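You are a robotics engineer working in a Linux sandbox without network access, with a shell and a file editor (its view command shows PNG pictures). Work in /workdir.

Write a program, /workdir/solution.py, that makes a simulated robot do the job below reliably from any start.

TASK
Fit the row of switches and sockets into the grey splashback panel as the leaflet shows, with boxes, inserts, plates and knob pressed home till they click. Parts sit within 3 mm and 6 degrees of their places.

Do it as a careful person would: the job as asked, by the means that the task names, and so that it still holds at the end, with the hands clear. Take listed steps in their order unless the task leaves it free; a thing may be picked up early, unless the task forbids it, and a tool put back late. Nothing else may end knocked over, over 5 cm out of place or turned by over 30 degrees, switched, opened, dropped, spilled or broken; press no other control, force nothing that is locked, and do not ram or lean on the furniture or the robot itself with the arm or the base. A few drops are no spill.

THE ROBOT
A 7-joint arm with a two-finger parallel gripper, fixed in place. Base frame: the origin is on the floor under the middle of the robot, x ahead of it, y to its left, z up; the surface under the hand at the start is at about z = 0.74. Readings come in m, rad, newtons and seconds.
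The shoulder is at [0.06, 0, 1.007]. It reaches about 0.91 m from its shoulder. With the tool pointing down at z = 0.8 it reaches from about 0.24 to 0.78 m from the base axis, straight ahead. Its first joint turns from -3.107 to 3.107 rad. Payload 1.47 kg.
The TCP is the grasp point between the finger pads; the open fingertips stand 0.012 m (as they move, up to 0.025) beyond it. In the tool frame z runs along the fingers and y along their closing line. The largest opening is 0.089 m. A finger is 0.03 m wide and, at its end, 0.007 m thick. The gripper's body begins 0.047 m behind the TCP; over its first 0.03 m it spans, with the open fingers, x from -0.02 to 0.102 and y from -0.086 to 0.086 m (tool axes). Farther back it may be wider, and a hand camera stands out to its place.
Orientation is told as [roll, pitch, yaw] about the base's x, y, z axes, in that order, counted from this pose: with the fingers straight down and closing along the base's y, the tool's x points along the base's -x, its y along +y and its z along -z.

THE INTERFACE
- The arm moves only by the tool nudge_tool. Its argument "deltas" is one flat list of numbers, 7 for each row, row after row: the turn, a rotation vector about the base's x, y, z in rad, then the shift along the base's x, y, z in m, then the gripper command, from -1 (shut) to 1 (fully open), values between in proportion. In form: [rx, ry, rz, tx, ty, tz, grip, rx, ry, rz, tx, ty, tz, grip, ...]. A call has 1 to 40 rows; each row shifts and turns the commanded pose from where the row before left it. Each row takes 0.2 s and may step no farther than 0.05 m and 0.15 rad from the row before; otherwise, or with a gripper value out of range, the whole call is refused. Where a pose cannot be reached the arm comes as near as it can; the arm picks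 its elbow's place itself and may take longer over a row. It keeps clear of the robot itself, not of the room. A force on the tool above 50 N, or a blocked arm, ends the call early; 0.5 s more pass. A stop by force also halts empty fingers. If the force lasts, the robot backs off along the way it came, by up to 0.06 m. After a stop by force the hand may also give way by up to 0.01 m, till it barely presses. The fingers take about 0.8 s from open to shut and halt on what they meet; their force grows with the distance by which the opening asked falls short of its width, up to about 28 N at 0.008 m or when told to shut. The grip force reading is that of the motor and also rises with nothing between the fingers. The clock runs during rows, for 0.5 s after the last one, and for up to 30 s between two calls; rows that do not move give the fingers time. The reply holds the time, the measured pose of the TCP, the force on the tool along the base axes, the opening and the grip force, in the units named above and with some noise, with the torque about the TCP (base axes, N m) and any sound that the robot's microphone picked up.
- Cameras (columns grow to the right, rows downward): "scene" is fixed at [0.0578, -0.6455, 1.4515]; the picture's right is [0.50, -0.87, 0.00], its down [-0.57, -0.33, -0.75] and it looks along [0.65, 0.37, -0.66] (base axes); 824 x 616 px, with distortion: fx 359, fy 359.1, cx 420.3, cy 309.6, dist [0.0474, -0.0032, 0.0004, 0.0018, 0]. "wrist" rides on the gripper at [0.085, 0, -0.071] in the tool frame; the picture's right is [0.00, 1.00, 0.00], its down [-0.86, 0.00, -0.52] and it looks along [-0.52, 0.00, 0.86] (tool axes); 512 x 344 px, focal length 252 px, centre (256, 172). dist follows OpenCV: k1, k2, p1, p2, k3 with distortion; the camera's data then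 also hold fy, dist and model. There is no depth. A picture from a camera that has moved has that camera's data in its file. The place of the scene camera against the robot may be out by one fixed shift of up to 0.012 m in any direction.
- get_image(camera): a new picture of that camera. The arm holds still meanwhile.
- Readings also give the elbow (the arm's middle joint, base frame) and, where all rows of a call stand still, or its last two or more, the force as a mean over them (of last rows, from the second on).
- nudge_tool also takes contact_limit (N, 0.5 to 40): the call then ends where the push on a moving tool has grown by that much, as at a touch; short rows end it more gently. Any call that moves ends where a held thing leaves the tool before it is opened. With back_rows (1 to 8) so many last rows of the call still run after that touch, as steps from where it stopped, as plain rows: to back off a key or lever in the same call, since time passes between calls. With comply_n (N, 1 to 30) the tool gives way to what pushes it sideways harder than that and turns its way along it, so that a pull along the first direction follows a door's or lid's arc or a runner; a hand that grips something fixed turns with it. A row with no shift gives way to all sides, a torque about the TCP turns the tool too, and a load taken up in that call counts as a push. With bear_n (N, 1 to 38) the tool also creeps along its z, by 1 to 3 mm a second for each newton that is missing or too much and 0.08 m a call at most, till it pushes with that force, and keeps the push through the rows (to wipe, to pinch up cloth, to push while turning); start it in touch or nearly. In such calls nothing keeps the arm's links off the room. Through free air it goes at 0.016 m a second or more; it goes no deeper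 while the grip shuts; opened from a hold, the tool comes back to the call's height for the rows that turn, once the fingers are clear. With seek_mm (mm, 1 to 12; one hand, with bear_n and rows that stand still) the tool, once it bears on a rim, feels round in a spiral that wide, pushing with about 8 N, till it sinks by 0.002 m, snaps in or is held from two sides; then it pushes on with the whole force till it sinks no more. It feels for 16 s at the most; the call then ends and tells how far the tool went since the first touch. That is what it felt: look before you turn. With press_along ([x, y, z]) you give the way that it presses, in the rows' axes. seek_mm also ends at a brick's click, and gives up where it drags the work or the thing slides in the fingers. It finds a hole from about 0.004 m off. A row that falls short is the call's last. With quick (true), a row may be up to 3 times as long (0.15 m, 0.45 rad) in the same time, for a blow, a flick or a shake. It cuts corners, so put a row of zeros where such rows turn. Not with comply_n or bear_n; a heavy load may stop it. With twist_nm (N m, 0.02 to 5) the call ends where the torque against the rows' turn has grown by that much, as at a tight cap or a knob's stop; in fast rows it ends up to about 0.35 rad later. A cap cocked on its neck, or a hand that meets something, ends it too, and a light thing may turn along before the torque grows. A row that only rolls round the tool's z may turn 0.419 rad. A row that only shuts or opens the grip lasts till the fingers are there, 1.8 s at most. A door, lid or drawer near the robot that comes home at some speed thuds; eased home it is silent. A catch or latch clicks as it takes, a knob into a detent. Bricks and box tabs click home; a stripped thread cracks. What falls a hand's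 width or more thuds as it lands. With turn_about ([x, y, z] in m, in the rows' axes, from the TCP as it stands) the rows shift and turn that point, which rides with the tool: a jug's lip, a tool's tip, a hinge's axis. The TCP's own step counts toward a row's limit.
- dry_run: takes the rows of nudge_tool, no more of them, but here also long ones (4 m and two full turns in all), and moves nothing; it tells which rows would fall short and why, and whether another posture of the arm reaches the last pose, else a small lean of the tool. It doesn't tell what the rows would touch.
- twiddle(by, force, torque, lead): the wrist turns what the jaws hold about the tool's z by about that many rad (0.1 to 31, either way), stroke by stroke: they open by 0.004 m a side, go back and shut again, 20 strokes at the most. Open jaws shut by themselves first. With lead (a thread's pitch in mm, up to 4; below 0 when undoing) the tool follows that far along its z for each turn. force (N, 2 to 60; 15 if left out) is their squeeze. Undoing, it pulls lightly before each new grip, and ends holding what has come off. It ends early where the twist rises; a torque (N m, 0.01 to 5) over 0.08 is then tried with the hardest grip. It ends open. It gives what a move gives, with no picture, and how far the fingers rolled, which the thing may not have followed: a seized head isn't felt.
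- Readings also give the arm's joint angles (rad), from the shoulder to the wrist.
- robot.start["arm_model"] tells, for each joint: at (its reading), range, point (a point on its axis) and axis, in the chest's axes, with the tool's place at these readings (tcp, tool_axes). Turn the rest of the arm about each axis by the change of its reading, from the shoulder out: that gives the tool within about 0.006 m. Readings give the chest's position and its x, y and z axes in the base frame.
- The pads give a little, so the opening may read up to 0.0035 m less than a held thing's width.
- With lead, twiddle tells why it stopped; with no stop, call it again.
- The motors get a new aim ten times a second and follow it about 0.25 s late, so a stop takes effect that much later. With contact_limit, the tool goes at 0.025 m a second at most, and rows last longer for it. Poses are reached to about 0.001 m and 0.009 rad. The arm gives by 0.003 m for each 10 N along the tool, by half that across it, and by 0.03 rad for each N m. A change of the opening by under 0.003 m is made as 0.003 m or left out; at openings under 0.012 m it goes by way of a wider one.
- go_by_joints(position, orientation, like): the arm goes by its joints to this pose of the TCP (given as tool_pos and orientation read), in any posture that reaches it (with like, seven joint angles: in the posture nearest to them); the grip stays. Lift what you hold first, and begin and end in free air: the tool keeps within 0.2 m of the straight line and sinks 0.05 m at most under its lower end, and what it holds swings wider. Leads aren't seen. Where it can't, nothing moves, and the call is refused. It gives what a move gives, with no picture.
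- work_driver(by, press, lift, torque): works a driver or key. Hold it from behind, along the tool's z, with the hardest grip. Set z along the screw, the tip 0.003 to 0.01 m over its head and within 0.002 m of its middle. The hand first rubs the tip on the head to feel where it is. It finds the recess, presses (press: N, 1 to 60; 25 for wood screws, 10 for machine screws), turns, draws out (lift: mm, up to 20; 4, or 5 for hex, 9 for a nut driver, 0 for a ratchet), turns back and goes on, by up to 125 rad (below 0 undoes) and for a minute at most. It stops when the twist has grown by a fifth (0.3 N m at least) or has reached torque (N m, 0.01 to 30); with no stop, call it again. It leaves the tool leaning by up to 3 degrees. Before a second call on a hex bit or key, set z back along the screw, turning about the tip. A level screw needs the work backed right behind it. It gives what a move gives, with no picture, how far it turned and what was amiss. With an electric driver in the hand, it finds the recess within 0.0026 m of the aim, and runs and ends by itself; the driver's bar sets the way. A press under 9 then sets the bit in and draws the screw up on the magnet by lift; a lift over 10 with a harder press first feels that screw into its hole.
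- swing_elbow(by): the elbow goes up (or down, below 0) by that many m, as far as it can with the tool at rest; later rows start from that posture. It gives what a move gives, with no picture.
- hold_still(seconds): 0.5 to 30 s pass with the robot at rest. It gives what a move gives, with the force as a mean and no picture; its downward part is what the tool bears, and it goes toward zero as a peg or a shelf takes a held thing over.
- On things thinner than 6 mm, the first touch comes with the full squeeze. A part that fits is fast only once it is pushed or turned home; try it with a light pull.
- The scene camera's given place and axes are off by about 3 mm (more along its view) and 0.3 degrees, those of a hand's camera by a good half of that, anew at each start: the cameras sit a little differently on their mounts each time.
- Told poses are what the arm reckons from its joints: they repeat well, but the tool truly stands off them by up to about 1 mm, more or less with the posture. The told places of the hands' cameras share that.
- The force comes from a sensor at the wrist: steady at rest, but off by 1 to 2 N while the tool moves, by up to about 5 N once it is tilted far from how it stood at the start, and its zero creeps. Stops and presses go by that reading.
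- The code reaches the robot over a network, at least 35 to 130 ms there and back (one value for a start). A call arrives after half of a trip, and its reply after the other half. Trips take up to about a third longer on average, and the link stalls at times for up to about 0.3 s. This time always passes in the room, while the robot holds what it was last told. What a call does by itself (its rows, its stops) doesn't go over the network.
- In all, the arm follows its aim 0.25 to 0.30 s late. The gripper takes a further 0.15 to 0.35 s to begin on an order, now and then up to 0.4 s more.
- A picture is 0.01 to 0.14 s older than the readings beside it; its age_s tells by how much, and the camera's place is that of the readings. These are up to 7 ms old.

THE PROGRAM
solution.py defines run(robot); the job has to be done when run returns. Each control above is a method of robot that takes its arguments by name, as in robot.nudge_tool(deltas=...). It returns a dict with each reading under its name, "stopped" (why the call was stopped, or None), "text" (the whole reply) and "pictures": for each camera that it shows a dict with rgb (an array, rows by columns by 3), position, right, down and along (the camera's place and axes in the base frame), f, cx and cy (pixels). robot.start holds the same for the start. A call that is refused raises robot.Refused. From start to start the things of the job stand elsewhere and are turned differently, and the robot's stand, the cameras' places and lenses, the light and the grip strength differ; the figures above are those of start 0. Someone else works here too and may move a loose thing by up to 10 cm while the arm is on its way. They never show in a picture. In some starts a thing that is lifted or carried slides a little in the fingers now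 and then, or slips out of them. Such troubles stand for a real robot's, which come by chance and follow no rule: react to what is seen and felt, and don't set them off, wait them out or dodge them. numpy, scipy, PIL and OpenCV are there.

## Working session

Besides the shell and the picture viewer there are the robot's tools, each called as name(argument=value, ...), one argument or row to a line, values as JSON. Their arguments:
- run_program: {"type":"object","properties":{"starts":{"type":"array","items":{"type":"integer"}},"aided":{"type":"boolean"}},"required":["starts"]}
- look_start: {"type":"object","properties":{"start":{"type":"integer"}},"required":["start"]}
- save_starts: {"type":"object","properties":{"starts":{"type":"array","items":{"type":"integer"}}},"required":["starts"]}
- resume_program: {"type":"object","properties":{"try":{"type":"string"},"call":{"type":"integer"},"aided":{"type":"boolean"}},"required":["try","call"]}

Start 0 reads:
t: 0.0
tool_pos: [0.4285, -0.2428, 1.0584]
orientation: [0.0, 0.0, 0.003]
contact_force: [0.0, 0.0, 0.0]
wrist_torque: [0.0, 0.0, 0.0]
opening: 0.0888
finger_force: 0.0
joint angles: [-0.625, -0.131, 0.038, 1.922, 0.005, 1.351, 2.552]
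elbow: [0.073, -0.006, 1.3039]
chest position: [-0.0001, -0.0001, 1.0072]
chest axes: [[1.0, 0.0004, 0.0], [-0.0004, 1.0, 0.0], [0.0, 0.0, 1.0]]
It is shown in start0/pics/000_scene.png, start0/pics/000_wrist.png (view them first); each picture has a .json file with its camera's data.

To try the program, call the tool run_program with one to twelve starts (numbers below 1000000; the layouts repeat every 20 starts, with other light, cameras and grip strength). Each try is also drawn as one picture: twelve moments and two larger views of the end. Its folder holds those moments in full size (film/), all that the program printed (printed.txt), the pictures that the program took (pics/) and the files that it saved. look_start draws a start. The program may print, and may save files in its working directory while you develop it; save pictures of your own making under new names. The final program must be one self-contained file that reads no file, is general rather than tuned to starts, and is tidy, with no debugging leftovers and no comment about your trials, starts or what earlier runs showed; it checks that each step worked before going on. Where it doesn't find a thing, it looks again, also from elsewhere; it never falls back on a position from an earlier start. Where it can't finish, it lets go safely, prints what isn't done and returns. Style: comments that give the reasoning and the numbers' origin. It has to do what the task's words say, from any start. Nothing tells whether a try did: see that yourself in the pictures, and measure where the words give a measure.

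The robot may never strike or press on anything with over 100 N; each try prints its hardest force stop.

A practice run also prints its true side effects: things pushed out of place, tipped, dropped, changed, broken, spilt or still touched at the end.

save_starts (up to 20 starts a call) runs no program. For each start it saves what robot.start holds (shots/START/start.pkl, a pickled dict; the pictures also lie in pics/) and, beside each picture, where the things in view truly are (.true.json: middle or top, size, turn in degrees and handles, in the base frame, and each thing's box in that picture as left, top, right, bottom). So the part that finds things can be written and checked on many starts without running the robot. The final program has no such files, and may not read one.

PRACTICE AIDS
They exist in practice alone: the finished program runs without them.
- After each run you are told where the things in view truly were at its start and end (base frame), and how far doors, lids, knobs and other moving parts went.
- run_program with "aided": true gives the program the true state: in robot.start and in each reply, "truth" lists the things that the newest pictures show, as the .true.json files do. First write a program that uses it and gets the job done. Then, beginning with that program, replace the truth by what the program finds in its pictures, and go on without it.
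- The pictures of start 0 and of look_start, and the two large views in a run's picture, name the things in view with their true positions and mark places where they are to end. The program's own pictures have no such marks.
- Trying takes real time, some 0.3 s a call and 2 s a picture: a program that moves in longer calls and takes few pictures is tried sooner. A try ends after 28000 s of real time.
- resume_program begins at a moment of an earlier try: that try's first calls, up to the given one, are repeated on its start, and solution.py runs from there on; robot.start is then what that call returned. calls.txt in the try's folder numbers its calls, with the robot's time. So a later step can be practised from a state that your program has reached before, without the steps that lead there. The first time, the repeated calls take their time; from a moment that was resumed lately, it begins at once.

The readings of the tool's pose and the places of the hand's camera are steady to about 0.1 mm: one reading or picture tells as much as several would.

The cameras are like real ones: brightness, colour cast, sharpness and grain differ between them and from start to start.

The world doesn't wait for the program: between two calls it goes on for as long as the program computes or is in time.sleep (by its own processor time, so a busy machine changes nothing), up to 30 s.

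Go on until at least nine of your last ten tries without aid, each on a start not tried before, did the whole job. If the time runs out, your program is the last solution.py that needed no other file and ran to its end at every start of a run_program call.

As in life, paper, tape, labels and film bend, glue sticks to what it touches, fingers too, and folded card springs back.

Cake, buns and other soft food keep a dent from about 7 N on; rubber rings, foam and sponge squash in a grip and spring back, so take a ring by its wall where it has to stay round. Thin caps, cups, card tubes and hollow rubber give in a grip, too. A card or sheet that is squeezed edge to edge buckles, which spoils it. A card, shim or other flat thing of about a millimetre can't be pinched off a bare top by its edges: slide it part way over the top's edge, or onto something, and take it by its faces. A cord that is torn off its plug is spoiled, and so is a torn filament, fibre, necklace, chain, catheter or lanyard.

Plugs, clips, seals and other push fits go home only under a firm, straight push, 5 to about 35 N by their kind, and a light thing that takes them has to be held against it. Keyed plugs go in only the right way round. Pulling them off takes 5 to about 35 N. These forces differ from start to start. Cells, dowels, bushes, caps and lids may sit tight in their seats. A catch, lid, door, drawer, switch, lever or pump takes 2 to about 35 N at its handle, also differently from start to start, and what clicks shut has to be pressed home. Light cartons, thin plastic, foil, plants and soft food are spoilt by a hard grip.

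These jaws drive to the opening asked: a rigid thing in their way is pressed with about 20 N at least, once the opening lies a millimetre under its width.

```bash
cd /workdir; ls -laR . | head -50; cat start0/pics/*.json; nproc; free -g; python3 -c "import cv2, scipy, numpy; print(cv2.__version__, scipy.__version__, numpy.__version__)"
```

```text
.:
total 16
drwxr-xr-x  4 agent agent 4096 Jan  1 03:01 .
drwxr-xr-x 22 root  root  4096 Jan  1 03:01 ..
drwxr-xr-x  2 agent agent 4096 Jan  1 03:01 pics
drwxr-xr-x  3 agent agent 4096 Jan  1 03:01 start0

./pics:
total 8
drwxr-xr-x 2 agent agent 4096 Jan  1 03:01 .
drwxr-xr-x 4 agent agent 4096 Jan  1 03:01 ..

./start0:
total 12
drwxr-xr-x 3 agent agent 4096 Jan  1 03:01 .
drwxr-xr-x 4 agent agent 4096 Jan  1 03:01 ..
drwxr-xr-x 2 agent agent 4096 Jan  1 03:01 pics

./start0/pics:
total 952
drwxr-xr-x 2 agent agent   4096 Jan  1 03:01 .
drwxr-xr-x 3 agent agent   4096 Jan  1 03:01 ..
-rw-r--r-- 1 agent agent    276 Jan  1  1970 000_scene.json
-rw-r--r-- 1 agent agent 699299 Jan  1  1970 000_scene.png
-rw-r--r-- 1 agent agent    197 Jan  1  1970 000_wrist.json
-rw-r--r-- 1 agent agent 257394 Jan  1  1970 000_wrist.png
{"position": [0.0578, -0.6455, 1.4515], "right": [0.4988, -0.8667, 0.0], "down": [-0.5722, -0.3293, -0.7511], "along": [0.651, 0.3747, -0.6602], "f": 359.0, "cx": 420.3, "cy": 309.6, "fy": 359.1, "dist": [0.0474, -0.0032, 0.0004, 0.0018, 0], "model": "radial", "age_s": 0.114}{"position": [0.3436, -0.2429, 1.1281], "right": [-0.0031, 1.0, -0.002], "down": [0.8556, 0.0036, 0.5176], "along": [0.5176, -0.0001, -0.8556], "f": 252.0, "cx": 256.0, "cy": 172.0, "age_s": 0.019}2
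               total        used        free      shared  buff/cache   available
Mem:               3           0           3           0           0           3
Swap:              0           0           0
4.12.0 1.16.1 2.3.5
```

View /workdir/start0/pics/000_scene.png

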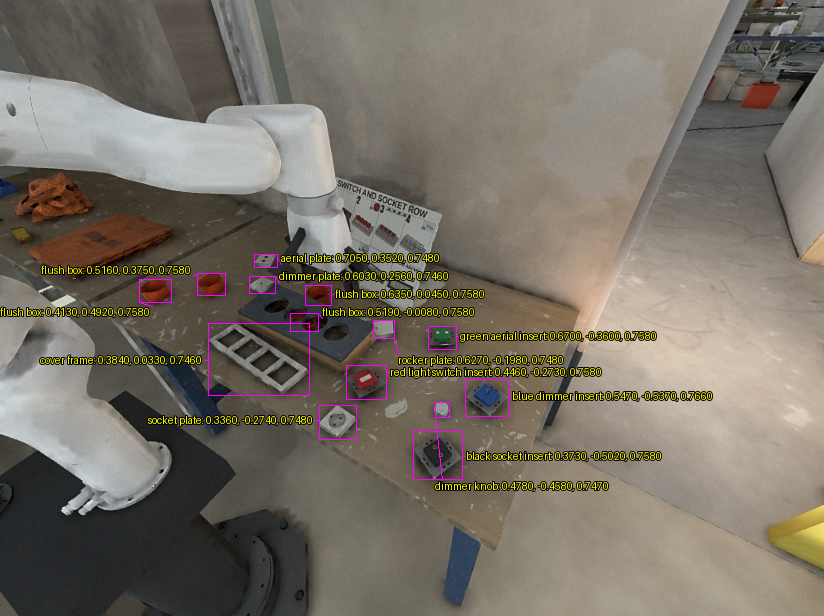

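View /workdir/start0/pics/000_wrist.png

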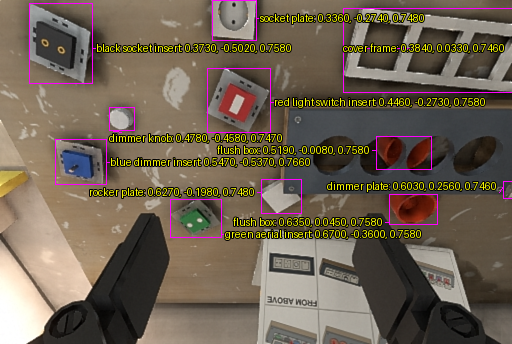

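save_starts(
  starts=[0,1,2,3,4,5,6,7,8,9,10,11,12,13,14,15,16,17,18,19],
)

```text
shots/0: start.pkl, pics/000_scene.true.json, pics/000_wrist.true.json
shots/1: start.pkl, pics/000_scene.true.json, pics/000_wrist.true.json
shots/2: start.pkl, pics/000_scene.true.json, pics/000_wrist.true.json
shots/3: start.pkl, pics/000_scene.true.json, pics/000_wrist.true.json
shots/4: start.pkl, pics/000_scene.true.json, pics/000_wrist.true.json
shots/5: start.pkl, pics/000_scene.true.json, pics/000_wrist.true.json
shots/6: start.pkl, pics/000_scene.true.json, pics/000_wrist.true.json
shots/7: start.pkl, pics/000_scene.true.json, pics/000_wrist.true.json
shots/8: start.pkl, pics/000_scene.true.json, pics/000_wrist.true.json
shots/9: start.pkl, pics/000_scene.true.json, pics/000_wrist.true.json
shots/10: start.pkl, pics/000_scene.true.json, pics/000_wrist.true.json
shots/11: start.pkl, pics/000_scene.true.json, pics/000_wrist.true.json
shots/12: start.pkl, pics/000_scene.true.json, pics/000_wrist.true.json
shots/13: start.pkl, pics/000_scene.true.json, pics/000_wrist.true.json
shots/14: start.pkl, pics/000_scene.true.json, pics/000_wrist.true.json
shots/15: start.pkl, pics/000_scene.true.json, pics/000_wrist.true.json
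shots/16: start.pkl, pics/000_scene.true.json, pics/000_wrist.true.json
shots/17: start.pkl, pics/000_scene.true.json, pics/000_wrist.true.json
shots/18: start.pkl, pics/000_scene.true.json, pics/000_wrist.true.json
shots/19: start.pkl, pics/000_scene.true.json, pics/000_wrist.true.json
```

look_start(
  start=1,
)

```text
t: 0.0
tool_pos: [0.4215, -0.0249, 1.0142]
orientation: [-0.002, -0.002, 0.0]
contact_force: [0.0, 0.0, 0.0]
wrist_torque: [0.0, 0.0, 0.0]
opening: 0.0888
finger_force: 0.0
joint angles: [1.318, -0.93, -0.97, 2.231, -0.726, 1.56, -2.536]
elbow: [0.0471, -0.2211, 1.206]
chest position: [-0.0, -0.0001, 1.007]
chest axes: [[1.0, 0.0, 0.0], [0.0, 1.0, 0.0], [0.0, 0.0, 1.0]]
pictures: runs/002_start1/pics/000_scene.png, runs/002_start1/pics/000_wrist.png
```

```bash
cd /workdir; ls -R shots/0; cat shots/0/pics/000_scene.true.json; echo; cat shots/0/pics/000_wrist.true.json; python3 -c "
import pickle
d=pickle.load(open('shots/0/start.pkl','rb'))
for k,v in d.items():
    if k=='pictures':
        for c,p in v.items(): print(c,{kk:(vv if kk!='rgb' else vv.shape) for kk,vv in p.items()})
    else: print(k,v)
"
```

```text
shots/0:
pics
start.pkl

shots/0/pics:
000_scene.json
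000_scene.png
000_scene.true.json
000_wrist.json
000_wrist.png
000_wrist.true.json
{"time_s": 0.0, "things": [{"name": "cover frame", "centre": [0.384, 0.033, 0.746], "size": [0.295, 0.082, 0.012], "yaw": -95.0, "tilt": 0, "foot_top_z": [0.74, 0.752], "box": [208, 323, 309, 395]}, {"name": "flush box", "centre": [0.519, -0.008, 0.758], "size": [0.07, 0.07, 0.037], "yaw": -122.0, "tilt": 0, "foot_top_z": [0.74, 0.777], "box": [290, 313, 318, 331]}, {"name": "flush box", "centre": [0.516, 0.375, 0.758], "size": [0.07, 0.07, 0.037], "yaw": 100.0, "tilt": 0, "foot_top_z": [0.74, 0.777], "box": [197, 273, 225, 295]}, {"name": "flush box", "centre": [0.635, 0.045, 0.758], "size": [0.07, 0.07, 0.037], "yaw": -59.0, "tilt": 0, "foot_top_z": [0.74, 0.777], "box": [305, 285, 331, 305]}, {"name": "flush box", "centre": [0.413, 0.492, 0.758], "size": [0.07, 0.07, 0.037], "yaw": -12.0, "tilt": 0, "foot_top_z": [0.74, 0.777], "box": [139, 279, 171, 302]}, {"name": "red light switch insert", "centre": [0.446, -0.273, 0.758], "size": [0.07, 0.07, 0.036], "yaw": -26.0, "tilt": 0, "foot_top_z": [0.74, 0.776], "box": [346, 365, 386, 399]}, {"name": "blue dimmer insert", "centre": [0.547, -0.537, 0.766], "size": [0.07, 0.07, 0.052], "yaw": -105.0, "tilt": 0, "foot_top_z": [0.74, 0.792], "box": [465, 379, 508, 416]}, {"name": "black socket insert", "centre": [0.373, -0.502, 0.758], "size": [0.07, 0.07, 0.036], "yaw": 64.0, "tilt": 0, "foot_top_z": [0.74, 0.776], "box": [413, 431, 462, 479]}, {"name": "green aerial insert", "centre": [0.67, -0.36, 0.758], "size": [0.07, 0.07, 0.036], "yaw": -58.0, "tilt": 0, "foot_top_z": [0.74, 0.776], "box": [428, 326, 456, 349]}, {"name": "rocker plate", "centre": [0.627, -0.198, 0.748], "size": [0.055, 0.055, 0.016], "yaw": -144.0, "tilt": 0, "foot_top_z":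 [0.74, 0.755], "box": [373, 320, 394, 338]}, {"name": "dimmer plate", "centre": [0.603, 0.256, 0.746], "size": [0.055, 0.055, 0.012], "yaw": -2.0, "tilt": 0, "foot_top_z": [0.74, 0.752], "box": [249, 276, 275, 293]}, {"name": "socket plate", "centre": [0.336, -0.274, 0.748], "size": [0.055, 0.055, 0.016], "yaw": 175.0, "tilt": 0, "foot_top_z": [0.74, 0.755], "box": [319, 405, 356, 439]}, {"name": "aerial plate", "centre": [0.705, 0.352, 0.748], "size": [0.055, 0.055, 0.016], "yaw": 26.0, "tilt": 0, "foot_top_z": [0.74, 0.755], "box": [254, 254, 277, 267]}, {"name": "dimmer knob", "centre": [0.478, -0.458, 0.747], "size": [0.032, 0.032, 0.015], "yaw": -111.0, "tilt": 0, "foot_top_z": [0.74, 0.755], "box": [435, 402, 449, 417]}]}
{"time_s": 0.0, "things": [{"name": "cover frame", "centre": [0.384, 0.033, 0.746], "size": [0.295, 0.082, 0.012], "yaw": -95.0, "tilt": 0, "foot_top_z": [0.74, 0.752], "box": [343, 8, 512, 92]}, {"name": "flush box", "centre": [0.519, -0.008, 0.758], "size": [0.07, 0.07, 0.037], "yaw": -122.0, "tilt": 0, "foot_top_z": [0.74, 0.777], "box": [376, 136, 431, 169]}, {"name": "flush box", "centre": [0.516, 0.375, 0.758], "size": [0.07, 0.07, 0.037], "yaw": 100.0, "tilt": 0, "foot_top_z": [0.74, 0.777]}, {"name": "flush box", "centre": [0.635, 0.045, 0.758], "size": [0.07, 0.07, 0.037], "yaw": -59.0, "tilt": 0, "foot_top_z": [0.74, 0.777], "box": [389, 194, 437, 224]}, {"name": "flush box", "centre": [0.413, 0.492, 0.758], "size": [0.07, 0.07, 0.037], "yaw": -12.0, "tilt": 0, "foot_top_z": [0.74, 0.777]}, {"name": "red light switch insert", "centre": [0.446, -0.273, 0.758], "size": [0.07, 0.07, 0.036], "yaw": -26.0, "tilt": 0, "foot_top_z": [0.74, 0.776], "box": [207, 68, 270, 132]}, {"name": "blue dimmer insert", "centre": [0.547, -0.537, 0.766], "size":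 [0.07, 0.07, 0.052], "yaw": -105.0, "tilt": 0, "foot_top_z": [0.74, 0.792], "box": [55, 139, 106, 184]}, {"name": "black socket insert", "centre": [0.373, -0.502, 0.758], "size": [0.07, 0.07, 0.036], "yaw": 64.0, "tilt": 0, "foot_top_z": [0.74, 0.776], "box": [29, 3, 92, 83]}, {"name": "green aerial insert", "centre": [0.67, -0.36, 0.758], "size": [0.07, 0.07, 0.036], "yaw": -58.0, "tilt": 0, "foot_top_z": [0.74, 0.776], "box": [170, 199, 221, 237]}, {"name": "rocker plate", "centre": [0.627, -0.198, 0.748], "size": [0.055, 0.055, 0.016], "yaw": -144.0, "tilt": 0, "foot_top_z": [0.74, 0.755], "box": [261, 179, 301, 213]}, {"name": "dimmer plate", "centre": [0.603, 0.256, 0.746], "size": [0.055, 0.055, 0.012], "yaw": -2.0, "tilt": 0, "foot_top_z": [0.74, 0.752], "box": [503, 181, 512, 198]}, {"name": "socket plate", "centre": [0.336, -0.274, 0.748], "size": [0.055, 0.055, 0.016], "yaw": 175.0, "tilt": 0, "foot_top_z": [0.74, 0.755], "box": [212, 0, 256, 40]}, {"name": "aerial plate", "centre": [0.705, 0.352, 0.748], "size": [0.055, 0.055, 0.016], "yaw": 26.0, "tilt": 0, "foot_top_z": [0.74, 0.755]}, {"name": "dimmer knob", "centre": [0.478, -0.458, 0.747], "size": [0.032, 0.032, 0.015], "yaw": -111.0, "tilt": 0, "foot_top_z": [0.74, 0.755], "box": [109, 107, 134, 130]}]}stopped None
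text t: 0.0
tool_pos: [0.4285, -0.2428, 1.0584]
orientation: [0.0, 0.0, 0.003]
contact_force: [0.0, 0.0, 0.0]
wrist_torque: [0.0, 0.0, 0.0]
opening: 0.0888
finger_force: 0.0
joint angles: [-0.625, -0.131, 0.038, 1.922, 0.005, 1.351, 2.552]
elbow: [0.073, -0.006, 1.3039]
chest position: [-0.0001, -0.0001, 1.0072]
chest axes: [[1.0, 0.0004, 0.0], [-0.0004, 1.0, 0.0], [0.0, 0.0, 1.0]]
t 0.0
tool_pos [0.4285, -0.2428, 1.0584]
orientation [0.0, 0.0, 0.003]
contact_force [0.0, 0.0, 0.0]
wrist_torque [0.0, 0.0, 0.0]
opening 0.0888
finger_force 0.0
joint angles [-0.625, -0.131, 0.038, 1.922, 0.005, 1.351, 2.552]
elbow [0.073, -0.006, 1.3039]
chest position [-0.0001, -0.0001, 1.0072]
chest axes [[1.0, 0.0004, 0.0], [-0.0004, 1.0, 0.0], [0.0, 0.0, 1.0]]
scene {'position': array([ 0.0578, -0.6455,  1.4515]), 'right': array([ 0.4988, -0.8667,  0.    ]), 'down': array([-0.5722, -0.3293, -0.7511]), 'along': array([ 0.651 ,  0.3747, -0.6602]), 'f': 359.0, 'cx': 420.3, 'cy': 309.6, 'fy': 359.1, 'dist': array([ 0.0474, -0.0032,  0.0004,  0.0018,  0.    ]), 'model': 'radial', 'age_s': 0.114, 'rgb': (616, 824, 3)}
wrist {'position': array([ 0.3436, -0.2429,  1.1281]), 'right': array([-0.0031,  1.    , -0.002 ]), 'down': array([0.8556, 0.0036, 0.5176]), 'along': array([ 5.176e-01, -1.000e-04, -8.556e-01]), 'f': 252.0, 'cx': 256.0, 'cy': 172.0, 'age_s': 0.019, 'rgb': (344, 512, 3)}
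arm_model {'at': [-0.62465, -0.1302, 0.0391, 1.92073, 0.00489, 1.35071, 2.55132], 'range': [[-3.05433, 3.05433], [-2.02458, 2.05949], [-3.05433, 3.05433], [-0.05236, 3.15905], [-3.05433, 3.05433], [-1.65806, 3.10669], [-3.05433, 3.05433]], 'point': [[0.06, 0.0, 0.0], [0.06, 0.0, 0.0], [0.0291, 0.0223, 0.2905], [0.0725, -0.0065, 0.2973], [0.3651, -0.2007, 0.2983], [0.3651, -0.2007, 0.2983], [0.4284, -0.2428, 0.2013]], 'axis': [[0.0, 0.0, 1.0], [0.5848, 0.8112, 0.0], [-0.1054, 0.076, 0.9915], [0.553, 0.8332, -0.0051], [0.8125, -0.5406, -0.2181], [0.5538, 0.8326, -0.0004], [0.0, -0.0005, -1.0]], 'slides': [False, False, False, False, False, False, False], 'tcp': [0.4284, -0.2429, 0.0515], 'tool_axes': [[-1.0, -0.0033, 0.0], [-0.0033, 1.0, -0.0005], [0.0, -0.0005, -1.0]]}
```

View /workdir/runs/002_start1/pics/000_scene.png

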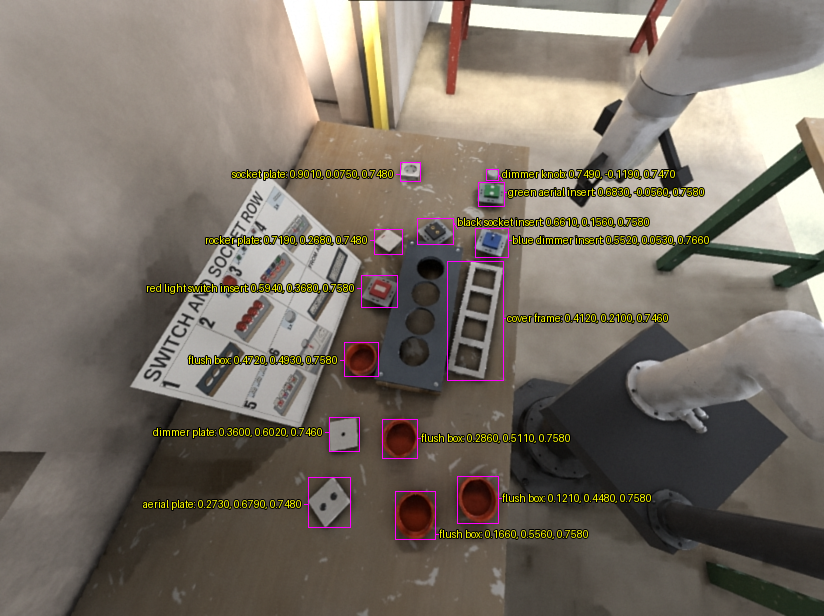

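View /workdir/runs/002_start1/pics/000_wrist.png

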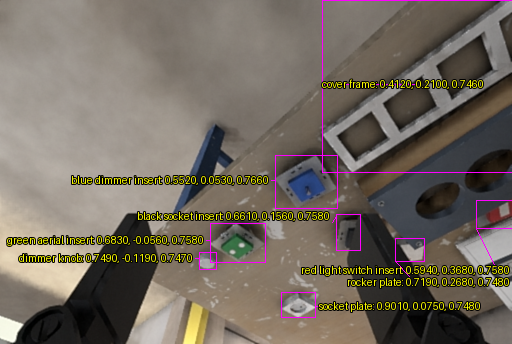

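```bash
cd /workdir; mkdir -p tmp; python3 -c "
import cv2, numpy as np
for g in range(5):
    ims=[cv2.imread(f'shots/{s}/pics/000_scene.png') for s in range(g*4,g*4+4)]
    print([i.shape for i in ims])
    ims=[cv2.resize(i,(824,616)) for i in ims]
    for k,i in enumerate(ims): cv2.putText(i,str(g*4+k),(10,30),0,1,(0,255,255),2)
    cv2.imwrite(f'tmp/m{g}.png',np.vstack([np.hstack(ims[:2]),np.hstack(ims[2:])]))
"
python3 -c "
import pickle,json,numpy as np
for s in range(20):
    d=pickle.load(open(f'shots/{s}/start.pkl','rb'))
    p=d['pictures']['scene'];w=d['pictures']['wrist']
    print(s,d['tool_pos'],d['orientation'],d['chest position'],p['position'],p['along'],p['f'],p['rgb'].shape,w['f'],w['rgb'].shape,w.get('dist'), np.round(w['position']-np.array(d['tool_pos']),3))
"
```

```text
[(616, 824, 3), (616, 824, 3), (616, 824, 3), (616, 824, 3)]
[(616, 824, 3), (616, 824, 3), (616, 824, 3), (616, 824, 3)]
[(616, 824, 3), (616, 824, 3), (616, 824, 3), (616, 824, 3)]
[(616, 824, 3), (616, 824, 3), (616, 824, 3), (616, 824, 3)]
[(616, 824, 3), (616, 824, 3), (616, 824, 3), (616, 824, 3)]
0 [0.4285, -0.2428, 1.0584] [0.0, 0.0, 0.003] [-0.0001, -0.0001, 1.0072] [ 0.0578 -0.6455  1.4515] [ 0.651   0.3747 -0.6602] 359.0 (616, 824, 3) 252.0 (344, 512, 3) None [-0.085 -0.     0.07 ]
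1 [0.4215, -0.0249, 1.0142] [-0.002, -0.002, 0.0] [-0.0, -0.0001, 1.007] [0.2242 0.4972 1.4486] [ 0.3518 -0.2407 -0.9046] 321.4 (616, 824, 3) 252.0 (344, 512, 3) None [-0.086  0.     0.07 ]
2 [0.424, 0.0638, 1.0643] [0.0, -0.004, 0.0] [0.0, 0.0001, 1.007] [0.0574 0.4974 1.2903] [ 0.6164 -0.2233 -0.7551] 311.9 (616, 824, 3) 252.0 (344, 512, 3) None [-0.085 -0.     0.07 ]
3 [0.3528, 0.2575, 1.1049] [0.002, 0.0, 0.0] [-0.0, -0.0001, 1.007] [0.3985 0.497  1.448 ] [-0.1282 -0.2508 -0.9595] 413.9 (616, 824, 3) 252.0 (344, 512, 3) None [-0.086 -0.     0.07 ]
4 [0.3379, 0.397, 1.063] [0.0, 0.0, 0.0] [-0.0001, -0.0002, 1.007] [0.4007 0.6467 1.4474] [ 0.0641 -0.2756 -0.9591] 330.3 (616, 824, 3) 252.0 (344, 512, 3) None [-0.085  0.001  0.07 ]
5 [0.3628, 0.2518, 1.0839] [-0.002, 0.0, 0.0] [-0.0001, -0.0001, 1.007] [0.2196 0.6451 1.4485] [-0.0381 -0.4071 -0.9126] 329.3 (616, 824, 3) 252.0 (344, 512, 3) None [-0.085 -0.     0.07 ]
6 [0.4317, 0.1942, 1.0851] [0.0, -0.002, 0.0] [-0.0, 0.0001, 1.0069] [0.3996 0.4965 1.448 ] [-0.0326 -0.2934 -0.9554] 306.7 (616, 824, 3) 252.0 (344, 512, 3) None [-0.085  0.     0.069]
7 [0.1333, 0.4784, 1.014] [0.0, 0.0, 0.0] [0.0001, -0.0001, 1.0069] [0.396  0.6466 1.2881] [-0.3302 -0.2858 -0.8996] 265.7 (616, 824, 3) 252.0 (344, 512, 3) None [-0.085 -0.001  0.07 ]
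8 [0.3781, 0.1335, 1.1083] [-0.002, 0.0, 0.002] [0.0001, 0.0001, 1.0071] [0.2192 0.496  1.4482] [-0.0668 -0.3316 -0.941 ] 307.0 (616, 824, 3) 252.0 (344, 512, 3) None [-0.085  0.     0.069]
9 [0.3865, 0.065, 1.0536] [0.0, 0.0, 0.0] [-0.0, 0.0, 1.007] [0.222  0.6483 1.2882] [ 0.1679 -0.1403 -0.9758] 265.7 (616, 824, 3) 252.0 (344, 512, 3) None [-0.085  0.     0.069]
10 [0.4498, -0.1128, 1.0061] [0.002, -0.005, 0.005] [-0.0001, -0.0002, 1.0069] [0.0558 0.4955 1.2899] [ 0.482  -0.3772 -0.7908] 291.9 (616, 824, 3) 252.0 (344, 512, 3) None [-0.085 -0.001  0.069]
11 [0.3547, 0.2978, 1.0949] [0.0, -0.001, 0.0] [0.0, -0.0, 1.007] [ 0.4059 -0.6433  1.4515] [ 0.4905  0.5629 -0.6653] 265.9 (616, 824, 3) 252.0 (344, 512, 3) None [-0.085  0.     0.07 ]
12 [0.0332, 0.4441, 1.0076] [0.0, 0.0, 0.0] [-0.0001, 0.0001, 1.0069] [ 0.3977 -0.6402  1.453 ] [-0.1957  0.8159 -0.544 ] 329.6 (616, 824, 3) 252.0 (344, 512, 3) None [-0.085  0.     0.07 ]
13 [0.5277, -0.0835, 1.0042] [0.0, 0.0, 0.002] [-0.0001, 0.0, 1.0071] [ 0.2222 -0.4961  1.4483] [ 0.1868  0.32   -0.9288] 328.9 (616, 824, 3) 252.0 (344, 512, 3) None [-0.085 -0.001  0.07 ]
14 [0.4709, 0.2521, 1.0875] [0.0, 0.0, 0.0] [0.0001, -0.0001, 1.0069] [0.0514 0.6438 1.2893] [ 0.1184 -0.5173 -0.8476] 265.7 (616, 824, 3) 252.0 (344, 512, 3) None [-0.085 -0.001  0.07 ]
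15 [0.3908, -0.0294, 1.0969] [0.0, 0.002, -0.002] [0.0001, 0.0001, 1.0068] [ 0.4027 -0.4953  1.4488] [ 0.2254  0.3929 -0.8915] 351.9 (616, 824, 3) 252.0 (344, 512, 3) None [-0.085  0.001  0.07 ]
16 [0.4229, 0.0766, 1.068] [0.0, -0.002, 0.0] [-0.0001, 0.0001, 1.0071] [ 0.403  -0.6416  1.2914] [ 0.2539  0.6951 -0.6726] 348.6 (616, 824, 3) 252.0 (344, 512, 3) None [-0.085 -0.     0.07 ]
17 [0.4059, 0.3469, 1.0368] [0.0, 0.0, 0.0] [-0.0, -0.0, 1.0069] [ 0.4066 -0.4952  1.2907] [ 0.5532  0.3997 -0.7309] 265.7 (616, 824, 3) 252.0 (344, 512, 3) None [-0.085  0.     0.07 ]
18 [0.4148, 0.052, 1.0648] [0.0, 0.0, 0.0] [0.0001, 0.0001, 1.0068] [ 0.2246 -0.4953  1.4499] [ 0.3862  0.393  -0.8345] 341.5 (616, 824, 3) 252.0 (344, 512, 3) None [-0.085  0.     0.069]
19 [0.4486, 0.1158, 1.0206] [0.0, -0.003, 0.003] [-0.0, 0.0002, 1.0069] [0.222  0.646  1.4483] [ 0.166  -0.3329 -0.9283] 277.8 (616, 824, 3) 252.0 (344, 512, 3) None [-0.086 -0.     0.07 ]
```

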